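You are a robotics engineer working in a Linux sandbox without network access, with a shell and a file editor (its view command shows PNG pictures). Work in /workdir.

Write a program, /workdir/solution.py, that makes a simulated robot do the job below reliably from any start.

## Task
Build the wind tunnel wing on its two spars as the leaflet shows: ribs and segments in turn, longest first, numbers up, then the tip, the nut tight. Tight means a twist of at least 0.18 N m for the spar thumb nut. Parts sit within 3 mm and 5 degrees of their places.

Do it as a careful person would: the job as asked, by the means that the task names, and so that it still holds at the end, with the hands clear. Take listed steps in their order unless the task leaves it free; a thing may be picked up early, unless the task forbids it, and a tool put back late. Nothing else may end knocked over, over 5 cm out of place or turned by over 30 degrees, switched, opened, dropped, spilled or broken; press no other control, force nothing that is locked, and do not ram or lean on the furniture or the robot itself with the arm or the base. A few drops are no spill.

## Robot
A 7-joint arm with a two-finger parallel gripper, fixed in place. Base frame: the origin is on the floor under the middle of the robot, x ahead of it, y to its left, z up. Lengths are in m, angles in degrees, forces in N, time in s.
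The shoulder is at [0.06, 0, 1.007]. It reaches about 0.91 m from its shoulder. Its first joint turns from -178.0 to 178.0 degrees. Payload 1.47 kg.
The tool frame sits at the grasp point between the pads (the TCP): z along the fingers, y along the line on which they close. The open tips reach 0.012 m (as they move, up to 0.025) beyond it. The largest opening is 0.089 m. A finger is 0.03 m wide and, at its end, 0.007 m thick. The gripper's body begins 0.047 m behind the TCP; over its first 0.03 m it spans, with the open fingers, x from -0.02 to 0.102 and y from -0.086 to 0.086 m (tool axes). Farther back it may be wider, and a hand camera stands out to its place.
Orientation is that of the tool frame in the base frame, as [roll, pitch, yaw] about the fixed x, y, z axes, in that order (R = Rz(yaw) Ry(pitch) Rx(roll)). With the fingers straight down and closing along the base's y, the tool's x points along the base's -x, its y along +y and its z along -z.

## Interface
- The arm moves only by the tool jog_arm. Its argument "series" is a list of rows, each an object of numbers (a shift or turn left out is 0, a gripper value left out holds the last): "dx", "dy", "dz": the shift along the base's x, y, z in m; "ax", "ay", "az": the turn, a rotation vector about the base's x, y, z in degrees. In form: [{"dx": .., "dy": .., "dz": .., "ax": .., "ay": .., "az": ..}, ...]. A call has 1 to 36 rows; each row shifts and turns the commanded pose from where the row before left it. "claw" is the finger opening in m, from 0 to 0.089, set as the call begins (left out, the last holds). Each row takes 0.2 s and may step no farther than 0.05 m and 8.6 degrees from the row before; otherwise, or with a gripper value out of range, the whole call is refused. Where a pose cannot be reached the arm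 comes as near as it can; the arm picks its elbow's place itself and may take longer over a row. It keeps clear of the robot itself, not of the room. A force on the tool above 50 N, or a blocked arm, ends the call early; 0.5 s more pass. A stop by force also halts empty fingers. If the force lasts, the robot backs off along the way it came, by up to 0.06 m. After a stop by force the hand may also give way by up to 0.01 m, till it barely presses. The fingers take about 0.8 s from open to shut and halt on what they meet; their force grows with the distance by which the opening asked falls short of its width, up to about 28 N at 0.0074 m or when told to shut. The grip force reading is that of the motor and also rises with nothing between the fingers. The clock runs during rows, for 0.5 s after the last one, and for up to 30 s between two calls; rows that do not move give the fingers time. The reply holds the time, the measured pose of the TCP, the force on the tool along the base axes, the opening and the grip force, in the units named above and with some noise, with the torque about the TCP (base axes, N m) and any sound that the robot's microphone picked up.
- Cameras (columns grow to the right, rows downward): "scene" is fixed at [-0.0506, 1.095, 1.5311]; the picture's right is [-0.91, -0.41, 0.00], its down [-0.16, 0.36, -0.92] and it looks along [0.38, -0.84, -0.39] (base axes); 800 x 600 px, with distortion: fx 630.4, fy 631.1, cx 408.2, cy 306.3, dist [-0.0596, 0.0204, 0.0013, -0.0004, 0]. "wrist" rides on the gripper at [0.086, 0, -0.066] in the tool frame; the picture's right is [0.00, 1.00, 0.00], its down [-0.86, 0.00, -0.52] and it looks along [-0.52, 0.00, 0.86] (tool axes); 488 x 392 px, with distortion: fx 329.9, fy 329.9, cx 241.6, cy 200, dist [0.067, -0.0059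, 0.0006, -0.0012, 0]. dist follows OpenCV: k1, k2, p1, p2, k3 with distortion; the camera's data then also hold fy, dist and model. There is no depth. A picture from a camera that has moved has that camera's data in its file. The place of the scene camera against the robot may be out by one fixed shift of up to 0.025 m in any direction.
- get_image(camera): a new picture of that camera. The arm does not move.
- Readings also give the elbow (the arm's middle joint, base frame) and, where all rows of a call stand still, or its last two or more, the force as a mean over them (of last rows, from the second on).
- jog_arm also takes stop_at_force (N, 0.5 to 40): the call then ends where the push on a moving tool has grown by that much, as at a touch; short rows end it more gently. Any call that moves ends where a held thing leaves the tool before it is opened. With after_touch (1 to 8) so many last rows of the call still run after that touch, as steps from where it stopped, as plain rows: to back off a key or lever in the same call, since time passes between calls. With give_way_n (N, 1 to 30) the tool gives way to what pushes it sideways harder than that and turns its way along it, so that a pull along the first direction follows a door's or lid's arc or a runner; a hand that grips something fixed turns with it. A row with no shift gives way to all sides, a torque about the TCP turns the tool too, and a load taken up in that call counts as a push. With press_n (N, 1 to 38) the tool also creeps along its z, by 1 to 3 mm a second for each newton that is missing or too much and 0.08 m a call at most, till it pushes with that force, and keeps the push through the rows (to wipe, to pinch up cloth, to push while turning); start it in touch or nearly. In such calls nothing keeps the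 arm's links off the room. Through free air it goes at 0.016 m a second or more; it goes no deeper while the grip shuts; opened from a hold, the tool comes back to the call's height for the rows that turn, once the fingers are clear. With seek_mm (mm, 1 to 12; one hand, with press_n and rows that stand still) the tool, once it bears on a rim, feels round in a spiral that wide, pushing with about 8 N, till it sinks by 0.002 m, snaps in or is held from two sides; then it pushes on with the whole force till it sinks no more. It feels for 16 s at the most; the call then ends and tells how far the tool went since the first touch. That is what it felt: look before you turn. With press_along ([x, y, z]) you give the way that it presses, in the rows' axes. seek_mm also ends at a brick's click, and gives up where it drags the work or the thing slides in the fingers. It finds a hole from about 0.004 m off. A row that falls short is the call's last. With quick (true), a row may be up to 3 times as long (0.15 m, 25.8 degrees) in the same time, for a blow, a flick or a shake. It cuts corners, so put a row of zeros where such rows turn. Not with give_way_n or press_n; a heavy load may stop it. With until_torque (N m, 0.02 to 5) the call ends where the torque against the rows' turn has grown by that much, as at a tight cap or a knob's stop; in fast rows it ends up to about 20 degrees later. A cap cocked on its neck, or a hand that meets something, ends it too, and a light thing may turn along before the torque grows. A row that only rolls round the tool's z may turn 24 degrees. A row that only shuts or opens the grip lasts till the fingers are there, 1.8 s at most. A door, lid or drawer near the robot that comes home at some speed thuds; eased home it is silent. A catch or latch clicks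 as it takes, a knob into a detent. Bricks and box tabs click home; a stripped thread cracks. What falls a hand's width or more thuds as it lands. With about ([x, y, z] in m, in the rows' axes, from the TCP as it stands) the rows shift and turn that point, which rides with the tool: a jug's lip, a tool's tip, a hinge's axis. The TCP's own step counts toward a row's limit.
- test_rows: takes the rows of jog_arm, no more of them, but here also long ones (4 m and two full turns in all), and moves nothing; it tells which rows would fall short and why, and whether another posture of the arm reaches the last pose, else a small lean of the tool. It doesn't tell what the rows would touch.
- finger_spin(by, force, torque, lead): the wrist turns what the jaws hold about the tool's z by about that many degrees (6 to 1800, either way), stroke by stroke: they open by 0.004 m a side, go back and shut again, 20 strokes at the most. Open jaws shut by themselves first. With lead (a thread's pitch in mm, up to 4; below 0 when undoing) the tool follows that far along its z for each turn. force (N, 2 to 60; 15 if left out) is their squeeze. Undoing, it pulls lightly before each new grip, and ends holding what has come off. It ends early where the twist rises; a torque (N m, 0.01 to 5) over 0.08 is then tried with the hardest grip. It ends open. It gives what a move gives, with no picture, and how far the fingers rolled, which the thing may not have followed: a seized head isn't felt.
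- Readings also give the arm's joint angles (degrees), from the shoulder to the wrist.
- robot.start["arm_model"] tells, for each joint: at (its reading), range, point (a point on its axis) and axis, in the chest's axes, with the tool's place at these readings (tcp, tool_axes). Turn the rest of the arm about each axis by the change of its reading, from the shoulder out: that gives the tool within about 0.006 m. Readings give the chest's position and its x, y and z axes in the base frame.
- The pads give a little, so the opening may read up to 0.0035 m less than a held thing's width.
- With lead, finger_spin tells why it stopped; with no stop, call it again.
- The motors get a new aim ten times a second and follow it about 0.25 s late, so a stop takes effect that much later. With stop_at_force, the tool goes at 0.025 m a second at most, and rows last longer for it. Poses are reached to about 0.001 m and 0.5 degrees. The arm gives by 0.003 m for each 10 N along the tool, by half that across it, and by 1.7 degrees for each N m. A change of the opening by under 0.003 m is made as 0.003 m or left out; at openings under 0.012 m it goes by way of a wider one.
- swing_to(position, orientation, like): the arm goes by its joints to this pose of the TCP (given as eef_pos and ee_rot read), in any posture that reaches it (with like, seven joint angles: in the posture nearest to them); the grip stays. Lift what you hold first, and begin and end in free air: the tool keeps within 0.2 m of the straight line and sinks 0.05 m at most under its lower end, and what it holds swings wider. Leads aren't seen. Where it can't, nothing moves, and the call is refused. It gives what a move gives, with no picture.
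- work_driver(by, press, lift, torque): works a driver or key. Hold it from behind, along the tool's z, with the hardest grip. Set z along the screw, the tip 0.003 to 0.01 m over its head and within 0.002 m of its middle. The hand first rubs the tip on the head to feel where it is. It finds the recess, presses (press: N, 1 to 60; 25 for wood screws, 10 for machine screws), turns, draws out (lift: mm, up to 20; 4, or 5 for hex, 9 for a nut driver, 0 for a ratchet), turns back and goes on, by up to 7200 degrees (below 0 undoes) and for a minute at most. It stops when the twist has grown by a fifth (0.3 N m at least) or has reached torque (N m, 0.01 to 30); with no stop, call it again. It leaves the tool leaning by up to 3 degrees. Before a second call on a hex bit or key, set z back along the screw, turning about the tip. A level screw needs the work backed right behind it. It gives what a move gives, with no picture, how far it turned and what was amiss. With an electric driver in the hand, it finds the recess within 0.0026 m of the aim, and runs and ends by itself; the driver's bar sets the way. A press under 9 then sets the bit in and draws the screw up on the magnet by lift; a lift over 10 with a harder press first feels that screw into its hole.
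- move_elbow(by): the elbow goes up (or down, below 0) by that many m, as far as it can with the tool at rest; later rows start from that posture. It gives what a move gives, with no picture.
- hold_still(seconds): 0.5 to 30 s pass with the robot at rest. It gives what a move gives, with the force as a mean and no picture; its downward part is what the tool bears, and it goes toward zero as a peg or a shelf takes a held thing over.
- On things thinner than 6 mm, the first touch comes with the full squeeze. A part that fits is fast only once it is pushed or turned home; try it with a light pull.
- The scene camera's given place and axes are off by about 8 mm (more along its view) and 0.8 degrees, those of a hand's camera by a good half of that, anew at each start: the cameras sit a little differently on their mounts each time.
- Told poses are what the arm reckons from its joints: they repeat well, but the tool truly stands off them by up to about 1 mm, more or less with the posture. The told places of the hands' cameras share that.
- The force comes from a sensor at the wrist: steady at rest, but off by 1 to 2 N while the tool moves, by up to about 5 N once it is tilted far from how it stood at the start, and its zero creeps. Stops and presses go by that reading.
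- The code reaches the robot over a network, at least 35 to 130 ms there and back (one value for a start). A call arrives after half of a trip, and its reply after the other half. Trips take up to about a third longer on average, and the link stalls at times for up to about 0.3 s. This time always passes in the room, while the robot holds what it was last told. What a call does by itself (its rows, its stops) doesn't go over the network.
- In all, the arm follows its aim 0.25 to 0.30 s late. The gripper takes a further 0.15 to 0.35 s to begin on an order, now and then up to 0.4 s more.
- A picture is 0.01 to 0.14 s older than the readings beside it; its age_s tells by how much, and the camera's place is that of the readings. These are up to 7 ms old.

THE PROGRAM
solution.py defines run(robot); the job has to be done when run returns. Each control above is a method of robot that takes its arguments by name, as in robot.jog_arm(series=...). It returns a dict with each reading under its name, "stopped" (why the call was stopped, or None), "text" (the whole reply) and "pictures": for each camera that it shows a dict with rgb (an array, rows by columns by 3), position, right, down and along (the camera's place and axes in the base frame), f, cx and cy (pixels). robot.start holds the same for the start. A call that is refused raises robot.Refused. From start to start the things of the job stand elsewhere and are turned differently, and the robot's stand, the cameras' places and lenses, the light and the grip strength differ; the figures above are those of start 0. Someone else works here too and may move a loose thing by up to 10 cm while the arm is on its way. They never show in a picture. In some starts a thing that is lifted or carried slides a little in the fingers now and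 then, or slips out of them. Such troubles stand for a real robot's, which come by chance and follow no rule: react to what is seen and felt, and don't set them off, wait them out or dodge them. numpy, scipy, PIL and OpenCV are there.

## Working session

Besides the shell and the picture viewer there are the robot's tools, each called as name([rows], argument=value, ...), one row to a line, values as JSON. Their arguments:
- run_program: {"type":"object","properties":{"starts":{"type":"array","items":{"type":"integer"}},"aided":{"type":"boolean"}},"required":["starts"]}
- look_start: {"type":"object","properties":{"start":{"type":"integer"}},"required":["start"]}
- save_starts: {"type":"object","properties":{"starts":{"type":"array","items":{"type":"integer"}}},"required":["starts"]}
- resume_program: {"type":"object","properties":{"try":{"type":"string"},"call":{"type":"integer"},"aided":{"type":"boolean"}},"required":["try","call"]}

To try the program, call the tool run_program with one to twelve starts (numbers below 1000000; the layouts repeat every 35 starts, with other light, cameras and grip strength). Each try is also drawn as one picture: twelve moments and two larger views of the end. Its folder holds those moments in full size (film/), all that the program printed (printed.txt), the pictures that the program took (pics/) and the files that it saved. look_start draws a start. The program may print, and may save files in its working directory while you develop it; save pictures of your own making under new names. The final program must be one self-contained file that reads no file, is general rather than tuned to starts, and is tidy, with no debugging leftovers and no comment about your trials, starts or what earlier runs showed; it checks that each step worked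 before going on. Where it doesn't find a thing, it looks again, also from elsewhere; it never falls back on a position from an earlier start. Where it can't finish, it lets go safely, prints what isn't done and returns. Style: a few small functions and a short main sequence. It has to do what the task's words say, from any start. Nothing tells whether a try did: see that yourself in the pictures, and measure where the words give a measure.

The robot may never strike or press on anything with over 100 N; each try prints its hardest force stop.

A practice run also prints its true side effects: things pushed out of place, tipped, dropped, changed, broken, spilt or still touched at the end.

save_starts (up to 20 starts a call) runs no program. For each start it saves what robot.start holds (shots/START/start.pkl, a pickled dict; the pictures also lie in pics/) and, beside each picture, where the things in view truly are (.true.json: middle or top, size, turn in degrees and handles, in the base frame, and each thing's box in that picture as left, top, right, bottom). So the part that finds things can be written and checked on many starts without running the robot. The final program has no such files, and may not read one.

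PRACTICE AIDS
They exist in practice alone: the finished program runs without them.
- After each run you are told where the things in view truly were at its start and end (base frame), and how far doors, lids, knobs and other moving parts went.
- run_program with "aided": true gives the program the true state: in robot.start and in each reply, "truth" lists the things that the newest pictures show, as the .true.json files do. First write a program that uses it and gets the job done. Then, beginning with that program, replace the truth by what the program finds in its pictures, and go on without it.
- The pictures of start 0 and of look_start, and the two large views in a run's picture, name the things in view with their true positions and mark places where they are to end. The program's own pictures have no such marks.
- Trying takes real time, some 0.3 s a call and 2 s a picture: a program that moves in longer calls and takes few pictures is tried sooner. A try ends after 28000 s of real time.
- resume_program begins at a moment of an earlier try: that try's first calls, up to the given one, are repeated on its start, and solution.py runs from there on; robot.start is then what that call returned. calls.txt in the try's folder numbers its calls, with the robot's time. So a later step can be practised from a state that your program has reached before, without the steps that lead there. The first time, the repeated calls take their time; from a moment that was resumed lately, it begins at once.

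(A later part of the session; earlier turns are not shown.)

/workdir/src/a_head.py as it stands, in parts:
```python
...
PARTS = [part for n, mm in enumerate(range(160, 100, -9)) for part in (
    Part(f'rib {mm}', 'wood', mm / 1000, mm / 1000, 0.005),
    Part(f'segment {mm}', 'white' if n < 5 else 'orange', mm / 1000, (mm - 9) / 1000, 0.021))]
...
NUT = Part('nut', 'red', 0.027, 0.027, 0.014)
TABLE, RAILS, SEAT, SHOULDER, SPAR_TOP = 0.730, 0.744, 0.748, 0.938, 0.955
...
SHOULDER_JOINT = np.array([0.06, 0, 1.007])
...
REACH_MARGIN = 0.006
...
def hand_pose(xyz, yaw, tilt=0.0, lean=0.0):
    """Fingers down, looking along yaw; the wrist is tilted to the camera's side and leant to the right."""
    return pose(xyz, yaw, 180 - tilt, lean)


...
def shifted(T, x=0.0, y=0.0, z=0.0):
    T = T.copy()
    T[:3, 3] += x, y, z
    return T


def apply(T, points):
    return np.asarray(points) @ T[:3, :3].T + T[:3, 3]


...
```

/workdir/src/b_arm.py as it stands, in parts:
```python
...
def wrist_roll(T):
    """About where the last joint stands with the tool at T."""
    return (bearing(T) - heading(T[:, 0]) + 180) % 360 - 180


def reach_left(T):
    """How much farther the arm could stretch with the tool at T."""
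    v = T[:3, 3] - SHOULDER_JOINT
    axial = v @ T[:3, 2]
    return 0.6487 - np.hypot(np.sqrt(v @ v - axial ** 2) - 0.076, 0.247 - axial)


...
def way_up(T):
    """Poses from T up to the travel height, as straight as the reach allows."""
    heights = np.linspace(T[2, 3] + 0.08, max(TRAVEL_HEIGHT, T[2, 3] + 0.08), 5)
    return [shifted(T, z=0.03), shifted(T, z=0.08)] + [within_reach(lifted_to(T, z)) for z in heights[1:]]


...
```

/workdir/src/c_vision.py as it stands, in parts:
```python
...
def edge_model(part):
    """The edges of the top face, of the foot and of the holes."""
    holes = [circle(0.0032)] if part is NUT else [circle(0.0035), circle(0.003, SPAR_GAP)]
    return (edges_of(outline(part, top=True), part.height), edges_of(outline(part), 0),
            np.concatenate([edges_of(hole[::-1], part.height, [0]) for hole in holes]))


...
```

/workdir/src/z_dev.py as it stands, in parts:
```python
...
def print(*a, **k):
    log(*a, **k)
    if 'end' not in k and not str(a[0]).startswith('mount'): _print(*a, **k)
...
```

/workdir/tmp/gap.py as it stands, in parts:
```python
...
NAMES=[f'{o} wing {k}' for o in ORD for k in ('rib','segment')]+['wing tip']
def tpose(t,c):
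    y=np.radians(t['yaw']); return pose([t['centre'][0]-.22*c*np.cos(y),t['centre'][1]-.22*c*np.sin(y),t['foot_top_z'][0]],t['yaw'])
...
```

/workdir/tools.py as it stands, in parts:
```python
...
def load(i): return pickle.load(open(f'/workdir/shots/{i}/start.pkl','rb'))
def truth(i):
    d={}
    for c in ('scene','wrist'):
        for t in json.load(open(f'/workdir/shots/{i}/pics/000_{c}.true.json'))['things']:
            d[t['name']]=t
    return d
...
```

```bash
cd /workdir && cat lg.sh; cat tools.py | head -60; cat tmp/gap.py | head -30; ./lg.sh 015_start2 170 | tail -22; ls shots | wc -l; python3 - <<'E'
import json,glob
f=sorted(glob.glob('/workdir/shots/0/**/*.true.json',recursive=True))
print(f)
d=json.load(open(f[0]))
for t in (d if isinstance(d,list) else d.get('things',d)): print(str(t)[:200])
E
```

```text
#!/bin/bash
grep -v 'picture$' /workdir/runs/$1/log.txt | grep -v ' hold ' | sed "s/np.float64//g; s/; the commanded pose[^{]*//; s/'stopped in row.*//; s/the force on the tool changed by as much as was asked/FORCE/" | cut -c1-${2:-200}
import pickle, json, numpy as np, cv2
def load(i): return pickle.load(open(f'/workdir/shots/{i}/start.pkl','rb'))
def truth(i):
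    d={}
    for c in ('scene','wrist'):
        for t in json.load(open(f'/workdir/shots/{i}/pics/000_{c}.true.json'))['things']:
            d[t['name']]=t
    return d
def save(p,rgb): cv2.imwrite(p,np.ascontiguousarray(rgb[...,::-1]) if rgb.ndim==3 else rgb)
def montage(ims,cols):
    h=max(i.shape[0] for i in ims); w=max(i.shape[1] for i in ims)
    rows=(len(ims)+cols-1)//cols
    out=np.zeros((rows*h,cols*w,3),np.uint8)
    for k,i in enumerate(ims):
        if i.ndim==2: i=np.dstack([i]*3)
        out[k//cols*h:k//cols*h+i.shape[0],k%cols*w:k%cols*w+i.shape[1]]=i
    return out
def cam_of(run,n):
    p=json.load(open(f'/workdir/runs/{run}/pics/{n}.json'))
    p={k:(np.array(v) if isinstance(v,list) else v) for k,v in p.items()}
    p['rgb']=cv2.imread(f'/workdir/runs/{run}/pics/{n}.png')[...,::-1].copy()
    return p
def KD(p): return np.array([[p['f'],0,p['cx']],[0,p['fy'],p['cy']],[0,0,1.]]),np.array(p['dist'],float)
def RC(p): return np.array([p['right'],p['down'],p['along']]).T
def ray(p,uv):
    K,D=KD(p); n=cv2.undistortPoints(np.array(uv,float).reshape(-1,1,2),K,D).reshape(-1,2)
    d=np.c_[n,np.ones(len(n))]@RC(p).T
    return d/np.linalg.norm(d,axis=1)[:,None]
def onz(p,uv,z):
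    d=ray(p,uv); return p['position']+d*((z-p['position'][2])/d[:,2])[:,None]
def proj(p,X):
    K,D=KD(p); Xc=(np.array(X,float).reshape(-1,3)-p['position'])@RC(p)
    return cv2.projectPoints(Xc,np.zeros(3),np.zeros(3),K,D)[0].reshape(-1,2)
def tri(ps,uvs):
    A=np.zeros((3,3));b=np.zeros(3)
    for p,uv in zip(ps,uvs):
        d=ray(p,uv)[0];M=np.eye(3)-np.outer(d,d);A+=M;b+=M@p['position']
    X=np.linalg.solve(A,b)
    return X,[np.round(proj(p,X)[0]-uv,1) for p,uv in zip(ps,uvs)]
def ortho(p,c,z,yaw,w,h,res):
    u,v=np.meshgrid((np.arange(w)-w/2+.5)*res,-(np.arange(h)-h/2+.5)*res)
    cs,sn=np.cos(np.radians(yaw)),np.sin(np.radians(yaw))
    X=np.stack([c[0]+cs*u-sn*v,c[1]+sn*u+cs*v,0*u+z],-1)
    m=proj(p,X).reshape(h,w,2).astype(np.float32)
    return cv2.remap(p['rgb'],m[...,0],m[...,1],cv2.INTER_CUBIC)
import glob
def snaps(run): return [pickle.load(open(f,'rb')) for f in sorted(glob.glob(f'/workdir/runs/{run}/snap*.pkl'))]
np.set_printoptions(precision=4,suppress=True,linewidth=200)
import sys; sys.path.insert(0,'/workdir')
from tools import *
from vis import *
ORD='first second third fourth fifth sixth seventh'.split()
NAMES=[f'{o} wing {k}' for o in ORD for k in ('rib','segment')]+['wing tip']
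def tpose(t,c):
    y=np.radians(t['yaw']); return pose([t['centre'][0]-.22*c*np.cos(y),t['centre'][1]-.22*c*np.sin(y),t['foot_top_z'][0]],t['yaw'])
if __name__=='__main__':
  for i in range(35):
    t=truth(i); P={}
    for n,p in zip(NAMES,PARTS):
        if n in t: P[p]=tpose(t[n],p.chord)
    out=[]
    L=list(P)
    for k,p in enumerate(L):
        if p.colour=='wood': continue
        pts=[apply(P[q],along(airfoil(q.chord),0)[:,:3]) for q in L[k+1:]]
        if 'spar thumb nut' in t: pts.append(ring(0,0.0135,0,1)[:,:3]+t['spar thumb nut']['centre'])
        if not pts: continue
        X=apply(np.linalg.inv(P[p]),np.concatenate(pts)); X=X[(X[:,0]>-0.035)&(X[:,0]<0.01)]
        out.append(int(min(99,(abs(X[:,1]).min()-0.11*p.chord)*1000)) if len(X) else 99)
    print(i,len(t),out)
  101 jog_ 8 t 176.6 [0.6513, -0.0658, 1.0494] F [-0.2, 0.1, -0.3] T [-0.03, -0.03, 0.01] op 0.05 0.2 q [-16, 26, 23, 73, -28, 86, -82]  
  102 swin 0 t 179.4 [0.4798, 0.3054, 1.0499] F [0.2, -0.2, -0.2] T [0.04, 0.01, 0.0] op 0.05 0.0 q [36, 4, 2, 100, -4, 71, -141]  
  103 jog_ 13 t 182.8 [0.4799, 0.3053, 0.8417] F [0.2, -0.1, 0.1] T [0.01, 0.02, 0.01] op 0.04 0.0 q [34, 16, 3, 120, -7, 39, -138]  
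seen rib 151 [0.4576 0.3053 0.744 ] 0.25 0.94
  106 jog_ 2 t 186.6 [0.4803, 0.3054, 0.7913] F [0.2, 0.2, 0.0] T [-0.03, 0.02, 0.0] op 0.04 0.1 q [36, 22, 1, 122, -7, 32, -138]  
seen rib 151 [0.4578 0.3055 0.744 ] 0.24 0.87
  109 jog_ 2 t 189.6 [0.4807, 0.3053, 0.7609] F [0.2, -0.2, -0.1] T [0.04, 0.04, 0.01] op 0.04 0.1 q [36, 26, 0, 122, -8, 28, -136]  
  110 jog_ 3 t 191.4 [0.4806, 0.3055, 0.7614] F [-0.1, 1.0, 0.8] T [0.04, 0.0, 0.0] op 0.03 20.0 q [36, 26, 0, 122, -8, 28, -136]  
  112 jog_ 16 t 196.4 [0.4808, 0.3049, 1.05] F [-0.1, 0.0, -0.5] T [-0.01, -0.02, -0.01] op 0.03 20.1 q [33, 4, 4, 100, -4, 72, -141]  
held rib 151 [-4.7767  0.1959  0.4648] [-0.1919  0.6844  0.0859] 0.79
  115 jog_ 5 t 199.2 [0.4806, 0.205, 1.05] F [0.2, -0.2, -0.6] T [0.02, 0.02, 0.0] op 0.03 19.8 q [28, -7, -1, 112, -3, 70, -152]  
held rib 151 [-4.8787  0.31    0.6729] [-0.1493  0.6731  0.1151] 0.78
  118 jog_ 5 t 202.0 [0.4805, 0.1057, 1.0492] F [0.1, 0.1, -0.6] T [-0.01, 0.0, 0.0] op 0.03 19.6 q [26, -14, -10, 119, -5, 69, -162]  
held rib 151 [-5.1792  0.279   1.0618] [-0.0483  0.6655  0.0854] 0.78
  121 jog_ 5 t 204.9 [0.4805, 0.0056, 1.0507] F [0.2, 0.0, -0.3] T [-0.02, 0.01, 0.0] op 0.03 19.9 q [22, -17, -18, 121, -6, 69, -174]  
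held rib 151 [-5.089  -0.0356  0.7352] [-0.1921  0.6487  0.1042] 0.79
35
['/workdir/shots/0/pics/000_scene.true.json', '/workdir/shots/0/pics/000_wrist.true.json']
{'name': 'first wing rib', 'centre': [0.607, 0.303, 0.746], 'size': [0.16, 0.035, 0.005], 'yaw': -2.0, 'tilt': 0, 'foot_top_z': [0.744, 0.749], 'box': [227, 469, 294, 496]}
{'name': 'first wing segment', 'centre': [0.543, -0.254, 0.74], 'size': [0.16, 0.035, 0.021], 'yaw': -77.0, 'tilt': 0, 'foot_top_z': [0.73, 0.751], 'box': [394, 350, 410, 384]}
{'name': 'second wing rib', 'centre': [0.611, 0.42, 0.746], 'size': [0.151, 0.033, 0.005], 'yaw': -2.0, 'tilt': 0, 'foot_top_z': [0.744, 0.749], 'box': [187, 505, 254, 535]}
{'name': 'second wing segment', 'centre': [0.74, -0.109, 0.741], 'size': [0.151, 0.033, 0.021], 'yaw': 166.0, 'tilt': 0, 'foot_top_z': [0.73, 0.751], 'box': [290, 364, 333, 389]}
{'name': 'third wing rib', 'centre': [0.6, 0.126, 0.746], 'size': [0.142, 0.031, 0.005], 'yaw': -2.0, 'tilt': 0, 'foot_top_z': [0.744, 0.749], 'box': [283, 425, 339, 445]}
{'name': 'third wing segment', 'centre': [0.747, -0.189, 0.74], 'size': [0.142, 0.031, 0.021], 'yaw': -6.0, 'tilt': 0, 'foot_top_z': [0.73, 0.751], 'box': [304, 353, 347, 373]}
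{'name': 'fourth wing rib', 'centre': [0.605, 0.244, 0.746], 'size': [0.133, 0.03, 0.005], 'yaw': -2.0, 'tilt': 0, 'foot_top_z': [0.744, 0.749], 'box': [251, 455, 306, 476]}
{'name': 'fourth wing segment', 'centre': [0.646, -0.382, 0.74], 'size': [0.133, 0.03, 0.021], 'yaw': -1.0, 'tilt': 0, 'foot_top_z': [0.73, 0.751], 'box': [369, 333, 411, 348]}
{'name': 'fifth wing rib', 'centre': [0.598, 0.067, 0.746], 'size': [0.124, 0.028, 0.005], 'yaw': -2.0, 'tilt': 0, 'foot_top_z': [0.744, 0.749], 'box': [301, 413, 349, 430]}
{'name': 'fifth wing segment', 'centre': [0.56, -0.012, 0.741], 'size': [0.124, 0.028, 0.021], 'yaw': 21.0, 'tilt': 0, 'foot_top_z': [0.73, 0.751], 'box': [330, 403, 382, 417]}
{'name': 'sixth wing rib', 'centre': [0.602, 0.185, 0.746], 'size': [0.115, 0.026, 0.005], 'yaw': -2.0, 'tilt': 0, 'foot_top_z': [0.744, 0.749], 'box': [272, 441, 318, 458]}
{'name': 'sixth wing segment', 'centre': [0.632, -0.265, 0.74], 'size': [0.115, 0.026, 0.021], 'yaw': 97.0, 'tilt': 0, 'foot_top_z': [0.73, 0.751], 'box': [368, 345, 384, 371]}
{'name': 'seventh wing rib', 'centre': [0.609, 0.361, 0.746], 'size': [0.106, 0.024, 0.005], 'yaw': -2.0, 'tilt': 0, 'foot_top_z': [0.744, 0.749], 'box': [218, 490, 264, 510]}
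{'name': 'seventh wing segment', 'centre': [0.778, -0.312, 0.74], 'size': [0.106, 0.024, 0.021], 'yaw': -80.0, 'tilt': 0, 'foot_top_z': [0.73, 0.751], 'box': [329, 332, 344, 353]}
{'name': 'wing tip', 'centre': [0.479, 0.17, 0.736], 'size': [0.097, 0.022, 0.012], 'yaw': -107.0, 'tilt': 0, 'foot_top_z': [0.73, 0.742], 'box': [332, 451, 366, 478]}
{'name': 'spar thumb nut', 'centre': [0.487, -0.097, 0.737], 'size': [0.027, 0.027, 0.014], 'yaw': -109.0, 'tilt': 0, 'foot_top_z': [0.73, 0.744], 'box': [393, 394, 405, 405]}
```

View /workdir/start0/pics/000_scene.png

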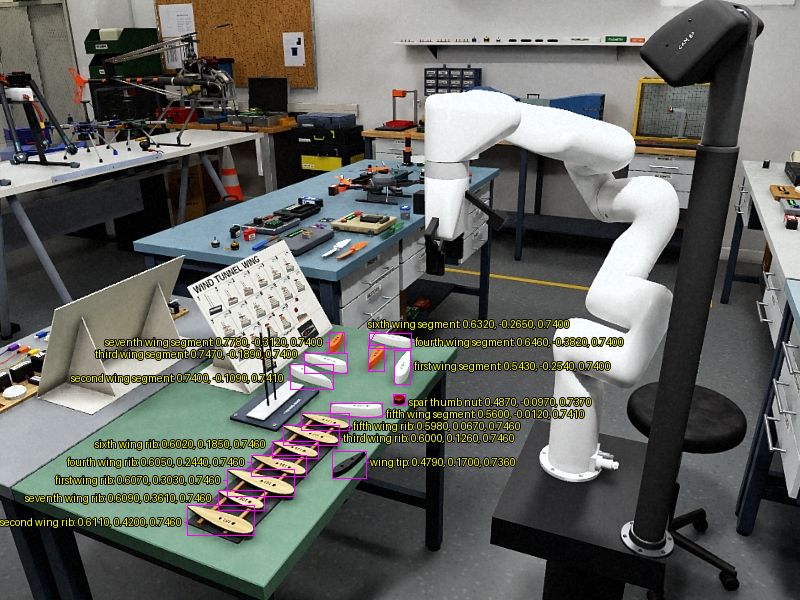

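```bash
cd /workdir && ls -t tmp | head -50; ls; grep -l -i 'stand' tmp/*.py; cat tmp/t1.py; grep -h spars runs/01*/log.txt runs/012*/printed.txt | head
```

```text
m.png
exp.py
t2.py
t1.py
col.py
gap.py
stands.pkl
stands.py
ct.py
sh.py
m1.png
ih.py
spar2.py
V.pkl
spar.py
geo.py
m2.png
lay.py
build.sh
common.py
lg.sh
pics
runs
shots
solution.py
src
start0
tmp
tools.py
vis.py
tmp/stands.py
import sys,time; sys.path.insert(0,'/workdir');sys.path.insert(0,'/workdir/tmp')
from tools import *
from gap import NAMES,tpose
exec(''.join(open(f'/workdir/src/{n}.py').read() for n in ('a_head','b_arm','c_vision')))
for k in map(int,sys.argv[1:]):
    S=pickle.load(open(f'runs/012_start{k}/survey.pkl','rb')); t={x['name']:x for s in S for x in s[2]}
    V=[View(s[0]) for s in S]; t0=time.time()
    ribs=find_parts(PARTS[0:14:2],V,[RAILS]); print(time.time()-t0)
    M=camera_mount(list(ribs.items()),V)
    V=[View(s[0],M) for s in S]
    P={**find_parts(PARTS[0:14:2],V,[RAILS]),**find_parts(PARTS[1:14:2]+[PARTS[-1],NUT],V,[TABLE])}; print(time.time()-t0)
    print([None if p not in P else round(1000*float(norm((P[p]-tpose(t[n],p.chord if p is not NUT else 0))[:2,3])),1) for n,p in list(zip(NAMES,PARTS))+[('spar thumb nut',NUT)]])
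spars [ 0.651  -0.0861  0.938 ] -90.11 [0.0003 0.0001] 0.9
```

```bash
cd /workdir && cat tmp/stands.py; python3 -c "
import pickle,numpy as np
np.set_printoptions(precision=3,suppress=True,linewidth=200)
S=pickle.load(open('tmp/stands.pkl','rb'));print(S)"; cat tmp/t2.py; sed -n 1,60p runs/013_start2/log.txt | cut -c1-220 | tail -32
```

```text
import sys; sys.path.insert(0,'/workdir')
from tools import *
from common import *
out={}
for i in range(35):
    s=load(i);t=truth(i); best=[]
    for cam in ('wrist','scene'):
        res=0.002
        o=ortho(s['pictures'][cam],(0.68,-0.1),0.746,0,200,350,res).astype(np.float32).mean(2)
        T=np.zeros((62,94),np.float32).T.copy(); T[:]=0.25; T[3:-3,19:43]=1
        r=cv2.matchTemplate(o,T,cv2.TM_CCOEFF_NORMED); _,v,_,l=cv2.minMaxLoc(r)
        best.append((round(v,2),round(0.68+(l[0]+31-100)*res,3),round(-0.1-(l[1]+47-175)*res+0.033,3)))
    b=max(best); out[i]=b[1:]
    need=[]
    for tilt,h in ((17,0.024),(17,0.032),(8,0.030)):
        for L in np.arange(0,15,0.5):
            if reach([b[1],b[2]+0.017,0.958+h],down(-90,tilt,L))<0.646: break
        need.append(L)
    print(i,best,need)
pickle.dump(out,open('tmp/stands.pkl','wb'))
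{0: (0.75, 0.055), 1: (0.682, -0.161), 2: (0.636, -0.117), 3: (0.656, -0.027), 4: (0.608, -0.125), 5: (0.706, 0.069), 6: (0.734, -0.293), 7: (0.698, 0.021), 8: (0.708, -0.131), 9: (0.656, 0.063), 10: (0.762, -0.043), 11: (0.724, 0.073), 12: (0.602, 0.013), 13: (0.766, -0.021), 14: (0.698, 0.019), 15: (0.702, -0.041), 16: (0.774, -0.049), 17: (0.654, -0.101), 18: (0.72, -0.053), 19: (0.706, 0.017), 20: (0.684, -0.047), 21: (0.702, -0.027), 22: (0.648, -0.307), 23: (0.734, -0.027), 24: (0.694, -0.015), 25: (0.6, -0.137), 26: (0.604, -0.037), 27: (0.648, -0.035), 28: (0.69, -0.025), 29: (0.602, 0.065), 30: (0.708, -0.043), 31: (0.712, -0.119), 32: (0.75, 0.017), 33: (0.758, 0.011), 34: (0.7, -0.041)}
import sys,time; sys.path.insert(0,'/workdir');sys.path.insert(0,'/workdir/tmp')
from tools import *
exec(''.join(open(f'/workdir/src/{n}.py').read() for n in ('a_head','b_arm','c_vision')))
M={0:[5.74,5.11,-2.11,0.32,0.34,-0.14],2:[-0.63,1.39,-3.96,0.44,0.15,0.28],16:[2.02,-0.66,-5.3,-0.15,-0.17,0.31],24:[4.26,-2.26,-6.97,0.23,-0.43,-0.05],26:[2.04,0.21,4.03,0.08,0.21,0.1],31:[-2.12,2.35,-0.51,0,0.48,0.23]}
for k in M:
    S=pickle.load(open(f'runs/012_start{k}/survey.pkl','rb'))
    V=[View(s[0],nudge(M[k])) for s in S]
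    shape=rectangle(-0.0875,0.0875,0.024)
    L=find_sheet(V,rectangle(-0.21,0.21,0.05)+[0,0.05],TABLE)
    for T in islice(matches(colour_map(V,'white',SEAT),shape,SEAT,range(-110,-69,2)),2):
        e=edges_of(shape,0,np.linspace(.1,.9,12)); vs=[v for v in V if v.unhidden(v.project(T,e[:,:3])).all()]
        if not vs: continue
        def scene(x): return [(v,T@nudge(x[:6])@np.diag([1+x[6]/175,1+x[7]/48,1,1]),e) for v in vs]
        x,sh=fit(scene,[10,10,3,1e-3,1e-3,5,10,5],(8,5,3,2,2)); T=T@nudge(x[:6])
        P=shifted(T@pose((-0.033,0,0)),z=SHOULDER-T[2,3]); P,s2=fit_shape(P,[(v,spar_edges(P,v)) for v in vs],LYING,(8,5,3,2,2))
        print(k,T[:3,3],round(heading(T[:,0]),1),x[6:],round(sh,2),len(vs),'spar',(inv(T)@P)[:2,3],round(heading(P[:,0]),1),round(s2,2),'leaflet',L[:2,3],heading(L[:,0]).round())
  29 swin 0 t 35.5 [0.4456, 0.2505, 1.1002] F [0.1, 0.2, -0.4] T [-0.03, -0.02, -0.02] op 0.09 0.1 q [38, -10, 2, 110, -16, 74, 103]  
  30 hold 0 t 36.6 [0.4459, 0.2499, 1.1001] F [-0.1, 0.1, -0.1] T [-0.01, -0.04, -0.01] op 0.09 0.1 q [38, -10, 2, 110, -16, 74, 103]  
  31 picture
rib 106 0.95 [np.float64(0.61)]; rib 133 0.94 [np.float64(0.71)]; rib 124 0.94 [np.float64(0.7)]; rib 151 0.94 [np.float64(0.76)]; rib 115 0.93 [np.float64(0.74)]; rib 142 0.93 [np.float64(0.75)]; rib 160 0.92 [np.float6
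rib 133 0.97 [np.float64(0.67)]; rib 106 0.97 [np.float64(0.64)]; rib 124 0.97 [np.float64(0.66)]; rib 151 0.97 [np.float64(0.73)]; rib 160 0.96 [np.float64(0.73)]; rib 142 0.96 [np.float64(0.72)]; rib 115 0.96 [np.float
rib 133 0.97 [np.float64(0.8)]; segment 106 0.97 [np.float64(0.66)]; rib 106 0.97 [np.float64(0.64)]; rib 124 0.97 [np.float64(0.79)]; rib 151 0.97 [np.float64(0.84)]; segment 151 0.96 [np.float64(0.9)]; segment 133 0.96
  33 jog_ 2 t 72.1 [0.5613, -0.0314, 1.0025] F [-0.1, 0.2, 0.1] T [-0.02, -0.02, 0.01] op 0.09 0.0 q [17, 1, -15, 111, -13, 63, -83]  
  34 hold 0 t 73.2 [0.5612, -0.0315, 1.0029] F [-0.1, 0.2, 0.0] T [-0.03, -0.03, 0.0] op 0.09 0.1 q [17, 1, -15, 111, -13, 63, -83]  
  35 picture
  36 jog_ 2 t 74.5 [0.6061, -0.0311, 1.0029] F [0.0, -0.2, -0.1] T [0.01, -0.01, 0.02] op 0.09 0.0 q [16, 10, -16, 101, -10, 65, -85]  
  37 hold 0 t 75.5 [0.606, -0.0313, 1.0027] F [0.0, 0.0, -0.2] T [-0.01, -0.01, 0.01] op 0.09 0.1 q [16, 10, -16, 101, -10, 65, -85]  
  38 picture
  39 jog_ 2 t 76.6 [0.6514, -0.0311, 1.0027] F [0.1, 0.3, -0.1] T [-0.07, 0.0, -0.01] op 0.09 0.0 q [14, 20, -15, 88, -7, 68, -87]  
  40 hold 0 t 77.7 [0.6513, -0.0311, 1.0027] F [0.0, 0.1, 0.0] T [-0.03, 0.0, 0.0] op 0.09 0.1 q [14, 20, -15, 89, -7, 68, -87]  
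  41 picture
  42 jog_ 2 t 78.8 [0.6963, -0.0311, 1.0026] F [0.1, 0.0, 0.0] T [-0.01, 0.0, -0.01] op 0.09 0.0 q [11, 30, -14, 74, -5, 72, -89]  
  43 hold 0 t 79.9 [0.6961, -0.0312, 1.0026] F [-0.2, -0.1, -0.2] T [-0.01, -0.02, 0.0] op 0.09 0.0 q [11, 30, -14, 74, -5, 72, -89]  
  44 picture
spars [ 0.651  -0.0861  0.938 ] -90.11 [0.0003 0.0001] 0.9
CHECKPOINT 44
  45 jog_ 9 t 82.5 [0.6965, -0.0312, 1.0833] F [-0.2, 0.2, -0.3] T [-0.05, -0.04, 0.01] op 0.09 0.1 q [10, 33, -14, 56, -4, 87, -91]  
  46 swin 0 t 84.8 [0.4367, 0.1868, 1.0501] F [0.0, 0.2, -0.2] T [-0.03, -0.02, -0.02] op 0.09 0.0 q [31, -24, 0, 132, -11, 57, -144]  
  47 jog_ 13 t 88.8 [0.4375, 0.1866, 0.8439] F [0.1, 0.1, -0.1] T [0.01, -0.01, 0.0] op 0.04 0.1 q [26, -5, 0, 151, -25, 19, -131]  
  48 hold 0 t 89.9 [0.4374, 0.1866, 0.8443] F [0.0, 0.0, -0.2] T [0.02, -0.02, 0.01] op 0.04 0.1 q [27, -5, 0, 151, -25, 19, -131]  
  49 picture
seen rib 160 [0.4564 0.1878 0.744 ] 0.23 0.92
  50 jog_ 3 t 92.7 [0.4368, 0.1879, 0.793] F [0.0, 0.0, -0.4] T [0.0, -0.02, 0.0] op 0.04 0.1 q [25, 5, -1, 150, -39, 11, -118]  
  51 hold 0 t 93.8 [0.4368, 0.1878, 0.7929] F [0.0, 0.3, -0.1] T [-0.04, -0.02, -0.01] op 0.04 0.1 q [25, 5, -1, 150, -39, 11, -118]  
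  52 picture
seen rib 160 [0.4571 0.1875 0.744 ] 0.25 0.87
  53 jog_ 2 t 95.8 [0.439, 0.1869, 0.7639] F [0.0, 0.0, -0.3] T [0.0, -0.03, 0.0] op 0.04 0.1 q [28, 11, -6, 148, -53, 7, -107]  
  54 jog_ 3 t 97.4 [0.4389, 0.1869, 0.764] F [-1.1, -0.5, 2.5] T [0.02, -0.07, 0.02] op 0.04 20.0 q [28, 11, -6, 148, -53, 7, -106]  
```

```bash
cd /workdir && cp -r src src_v1 && cat > src/d_plan.py <<'E'


# ---------------------------------------------------------------- grips

def width(part):
    return part.chord if part is NUT else 0.22 * part.chord


def seat_of(part):
    """The height of the part's foot in the finished wing."""
    return SEAT + sum(below.height for below in PARTS[:(PARTS + [NUT]).index(part)])


def grip(part, T, yaw, tilt, lean):
    """The tool's pose in the frame of a part that lies at T, with the finger tips as low as they can go."""
    G = hand_pose((0, 0, 0), yaw, tilt, lean)
    half = width(part) / 2
    length = np.sqrt(0.055 ** 2 - (half - 0.009) ** 2) - 0.030
    tips = apply(G, list(product((-0.015, 0.015), (-half - 0.007, half + 0.007), [length])))
    middle, lowest = (0 if part is NUT else 0.006), min(0.0015, part.height / 8)
    if part.colour == 'wood' and abs(T[2, 3] - RAILS) < 0.003:    # the tips dip in between the rails
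        middle, lowest = 0.22 * part.chord - 0.008, -0.008
    z = lowest - tips[:, 2].min()
    return shifted(G, middle - tips[:, 0].mean(), (z - part.height / 2) * G[1, 2] / G[2, 2], z)


def grips(part, T):
    """All grips that will lift the part, the most upright first."""
    most = 12 if part.colour == 'wood' else 24
    slants = product((0, 180), range(-most, most + 1, 6), range(-most // 2, most // 2 + 1, 3))
    return [grip(part, T, *slant) for slant in sorted(slants, key=lambda s: s[0] / 40 + abs(s[1]) + 3 * abs(s[2]))]


def hand_boxes(opening):
    """Boxes in the tool frame that hold the hand, each as its lowest and highest corner."""
    side = opening / 2
    return np.array([[[-0.016, -side - 0.010, 0.000], [0.016, side + 0.010, 0.025]],    # finger tips
                     [[-0.020, -side - 0.020, -0.02], [0.020, side + 0.020, 0.000]],    # fingers
                     [[-0.026, -0.080, -0.050], [0.026, 0.080, -0.020]],                # knuckles
                     [[-0.045, -0.070, -0.160], [0.045, 0.070, -0.045]],                # body
                     [[0.000, -0.035, -0.125], [0.106, 0.035, -0.045]],                 # camera
                     [[-0.060, -0.060, -0.320], [0.060, 0.060, -0.160]]])               # wrist


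def has_room(path, boxes, obstacles):
    """Whether all poses of the path are within reach and keep the boxes off the obstacle points."""
    for T in path:
        local = apply(inv(T), obstacles)[:, None]
        if reach_left(T) < REACH_MARGIN or np.all((local > boxes[:, 0]) & (local < boxes[:, 1]), 2).any():
            return False
    return True
E
cat > tmp/plan.py <<'E'
import sys,time; sys.path.insert(0,'/workdir');sys.path.insert(0,'/workdir/tmp')
from tools import *
from gap import NAMES,tpose
exec(''.join(open(f'/workdir/src/{n}.py').read() for n in ('a_head','b_arm','c_vision','d_plan')))
ST=pickle.load(open('tmp/stands.pkl','rb'))
FAR=(0,10,11,13,14,16,22,32,33)
for i in range(35):
    t=truth(i); P={p:tpose(t[n],p.chord if p is not NUT else 0) for n,p in zip(NAMES+['spar thumb nut'],PARTS+[NUT]) if n in t}
    out=[]
    for k,(p,T) in enumerate(P.items()):
        ob=np.concatenate([apply(P[q],edge_model(q)[0][:,:3]) for q in list(P)[k+1:]]+[np.zeros((1,3))])
        if p is NUT: out.append(f'nut r={norm((T[:3,3]-SHOULDER_JOINT)[:2]):.2f}'); continue
        most = 12 if p.colour == 'wood' else 24
        for s in sorted(product((0, 180), range(-most, most + 1, 6), range(-most // 2, most // 2 + 1, 3)), key=lambda s: s[0] / 40 + abs(s[1]) + 3 * abs(s[2])):
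            H=T@grip(p,T,*s)
            if abs(wrist_roll(H))<165 and has_room([H]+way_up(H),hand_boxes(width(p)+0.01),ob): break
        else: s=None
        if s!=(0,0,0): out.append(f'{p.name[0]}{p.name[-3:]}:'+('NONE' if s is None else 'F' if s==(180,0,0) else str(s).replace(' ','')))
    print(i,len(P),'min r %.2f'%min(norm((T[:3,3]-SHOULDER_JOINT)[:2]) for T in P.values()),*out)
E
python3 tmp/plan.py
```

```text
0 16 min r 0.44 s151:(0,-6,0) s142:F r124:F s106:(0,24,3) nut r=0.44
1 16 min r 0.36 r160:F r142:F s142:(0,0,6) r133:F s133:(0,18,0) r115:F nut r=0.36
2 16 min r 0.37 r142:F r124:F r115:F nut r=0.59
3 16 min r 0.37 r142:F r124:F s106:(0,6,0) nut r=0.44
4 15 min r 0.32 r142:F r124:F r115:F nut r=0.50
5 16 min r 0.40 s160:F r124:F s124:F s106:F ttip:F nut r=0.68
6 16 min r 0.42 r142:F r124:F s106:F ttip:F nut r=0.58
7 16 min r 0.45 r142:F r124:F s124:F r115:F s106:(0,-6,0) ttip:F nut r=0.65
8 16 min r 0.47 r160:F s151:(0,24,3) r142:F r133:F s133:(0,-12,0) r124:F r115:F s106:(0,-6,0) nut r=0.65
9 16 min r 0.35 s160:F s124:F nut r=0.74
10 16 min r 0.46 r142:F s133:(0,24,0) r124:F ttip:F nut r=0.59
11 15 min r 0.46 s160:F r142:F r124:F s106:(0,6,0) ttip:F nut r=0.66
12 16 min r 0.34 r124:F ttip:F nut r=0.59
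13 16 min r 0.45 s160:F r142:F r124:F s124:F s115:F s106:(0,6,3) nut r=0.48
14 16 min r 0.49 r142:F r124:F s124:F r115:F s115:(0,-6,0) nut r=0.72
15 16 min r 0.43 r142:F r124:F r115:F nut r=0.70
16 16 min r 0.49 r142:F s133:(0,-24,0) r124:F r115:F s106:(0,-24,0) nut r=0.71
17 16 min r 0.38 r142:F r124:F r115:F s115:(0,-12,0) ttip:F nut r=0.52
18 16 min r 0.44 r142:F r124:F r115:F nut r=0.74
19 16 min r 0.41 s160:(0,6,3) r124:F s106:F ttip:F nut r=0.50
20 16 min r 0.41 r142:F r124:F r115:F ttip:F nut r=0.44
21 16 min r 0.39 s160:F r142:F s133:(0,6,0) r124:F s124:F r115:F nut r=0.39
22 15 min r 0.48 s151:(0,24,0) r142:F s133:F r124:F s124:F r115:F s106:F ttip:F
23 16 min r 0.44 r124:F s124:F s115:F nut r=0.55
24 16 min r 0.42 r124:F nut r=0.74
25 16 min r 0.33 r142:F r133:F s133:(0,-6,3) r115:F ttip:F nut r=0.67
26 16 min r 0.31 r124:F nut r=0.47
27 16 min r 0.34 s151:F r142:F r124:F ttip:F nut r=0.34
28 16 min r 0.32 r142:F s133:F r124:F s124:F nut r=0.64
29 16 min r 0.31 s160:F r124:F nut r=0.31
30 16 min r 0.41 r142:F r124:F s106:(0,-24,0) nut r=0.73
31 16 min r 0.37 r160:F r142:F r133:F s133:(0,24,0) r115:F s106:(0,-12,9) nut r=0.37
32 16 min r 0.46 s160:F r124:F s124:F ttip:F nut r=0.71
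33 16 min r 0.46 s160:F s151:(0,-6,0) r142:F r124:F s124:F s106:(0,24,3) ttip:F nut r=0.65
34 16 min r 0.37 r142:F r133:F r124:F s124:F r115:F nut r=0.76
```

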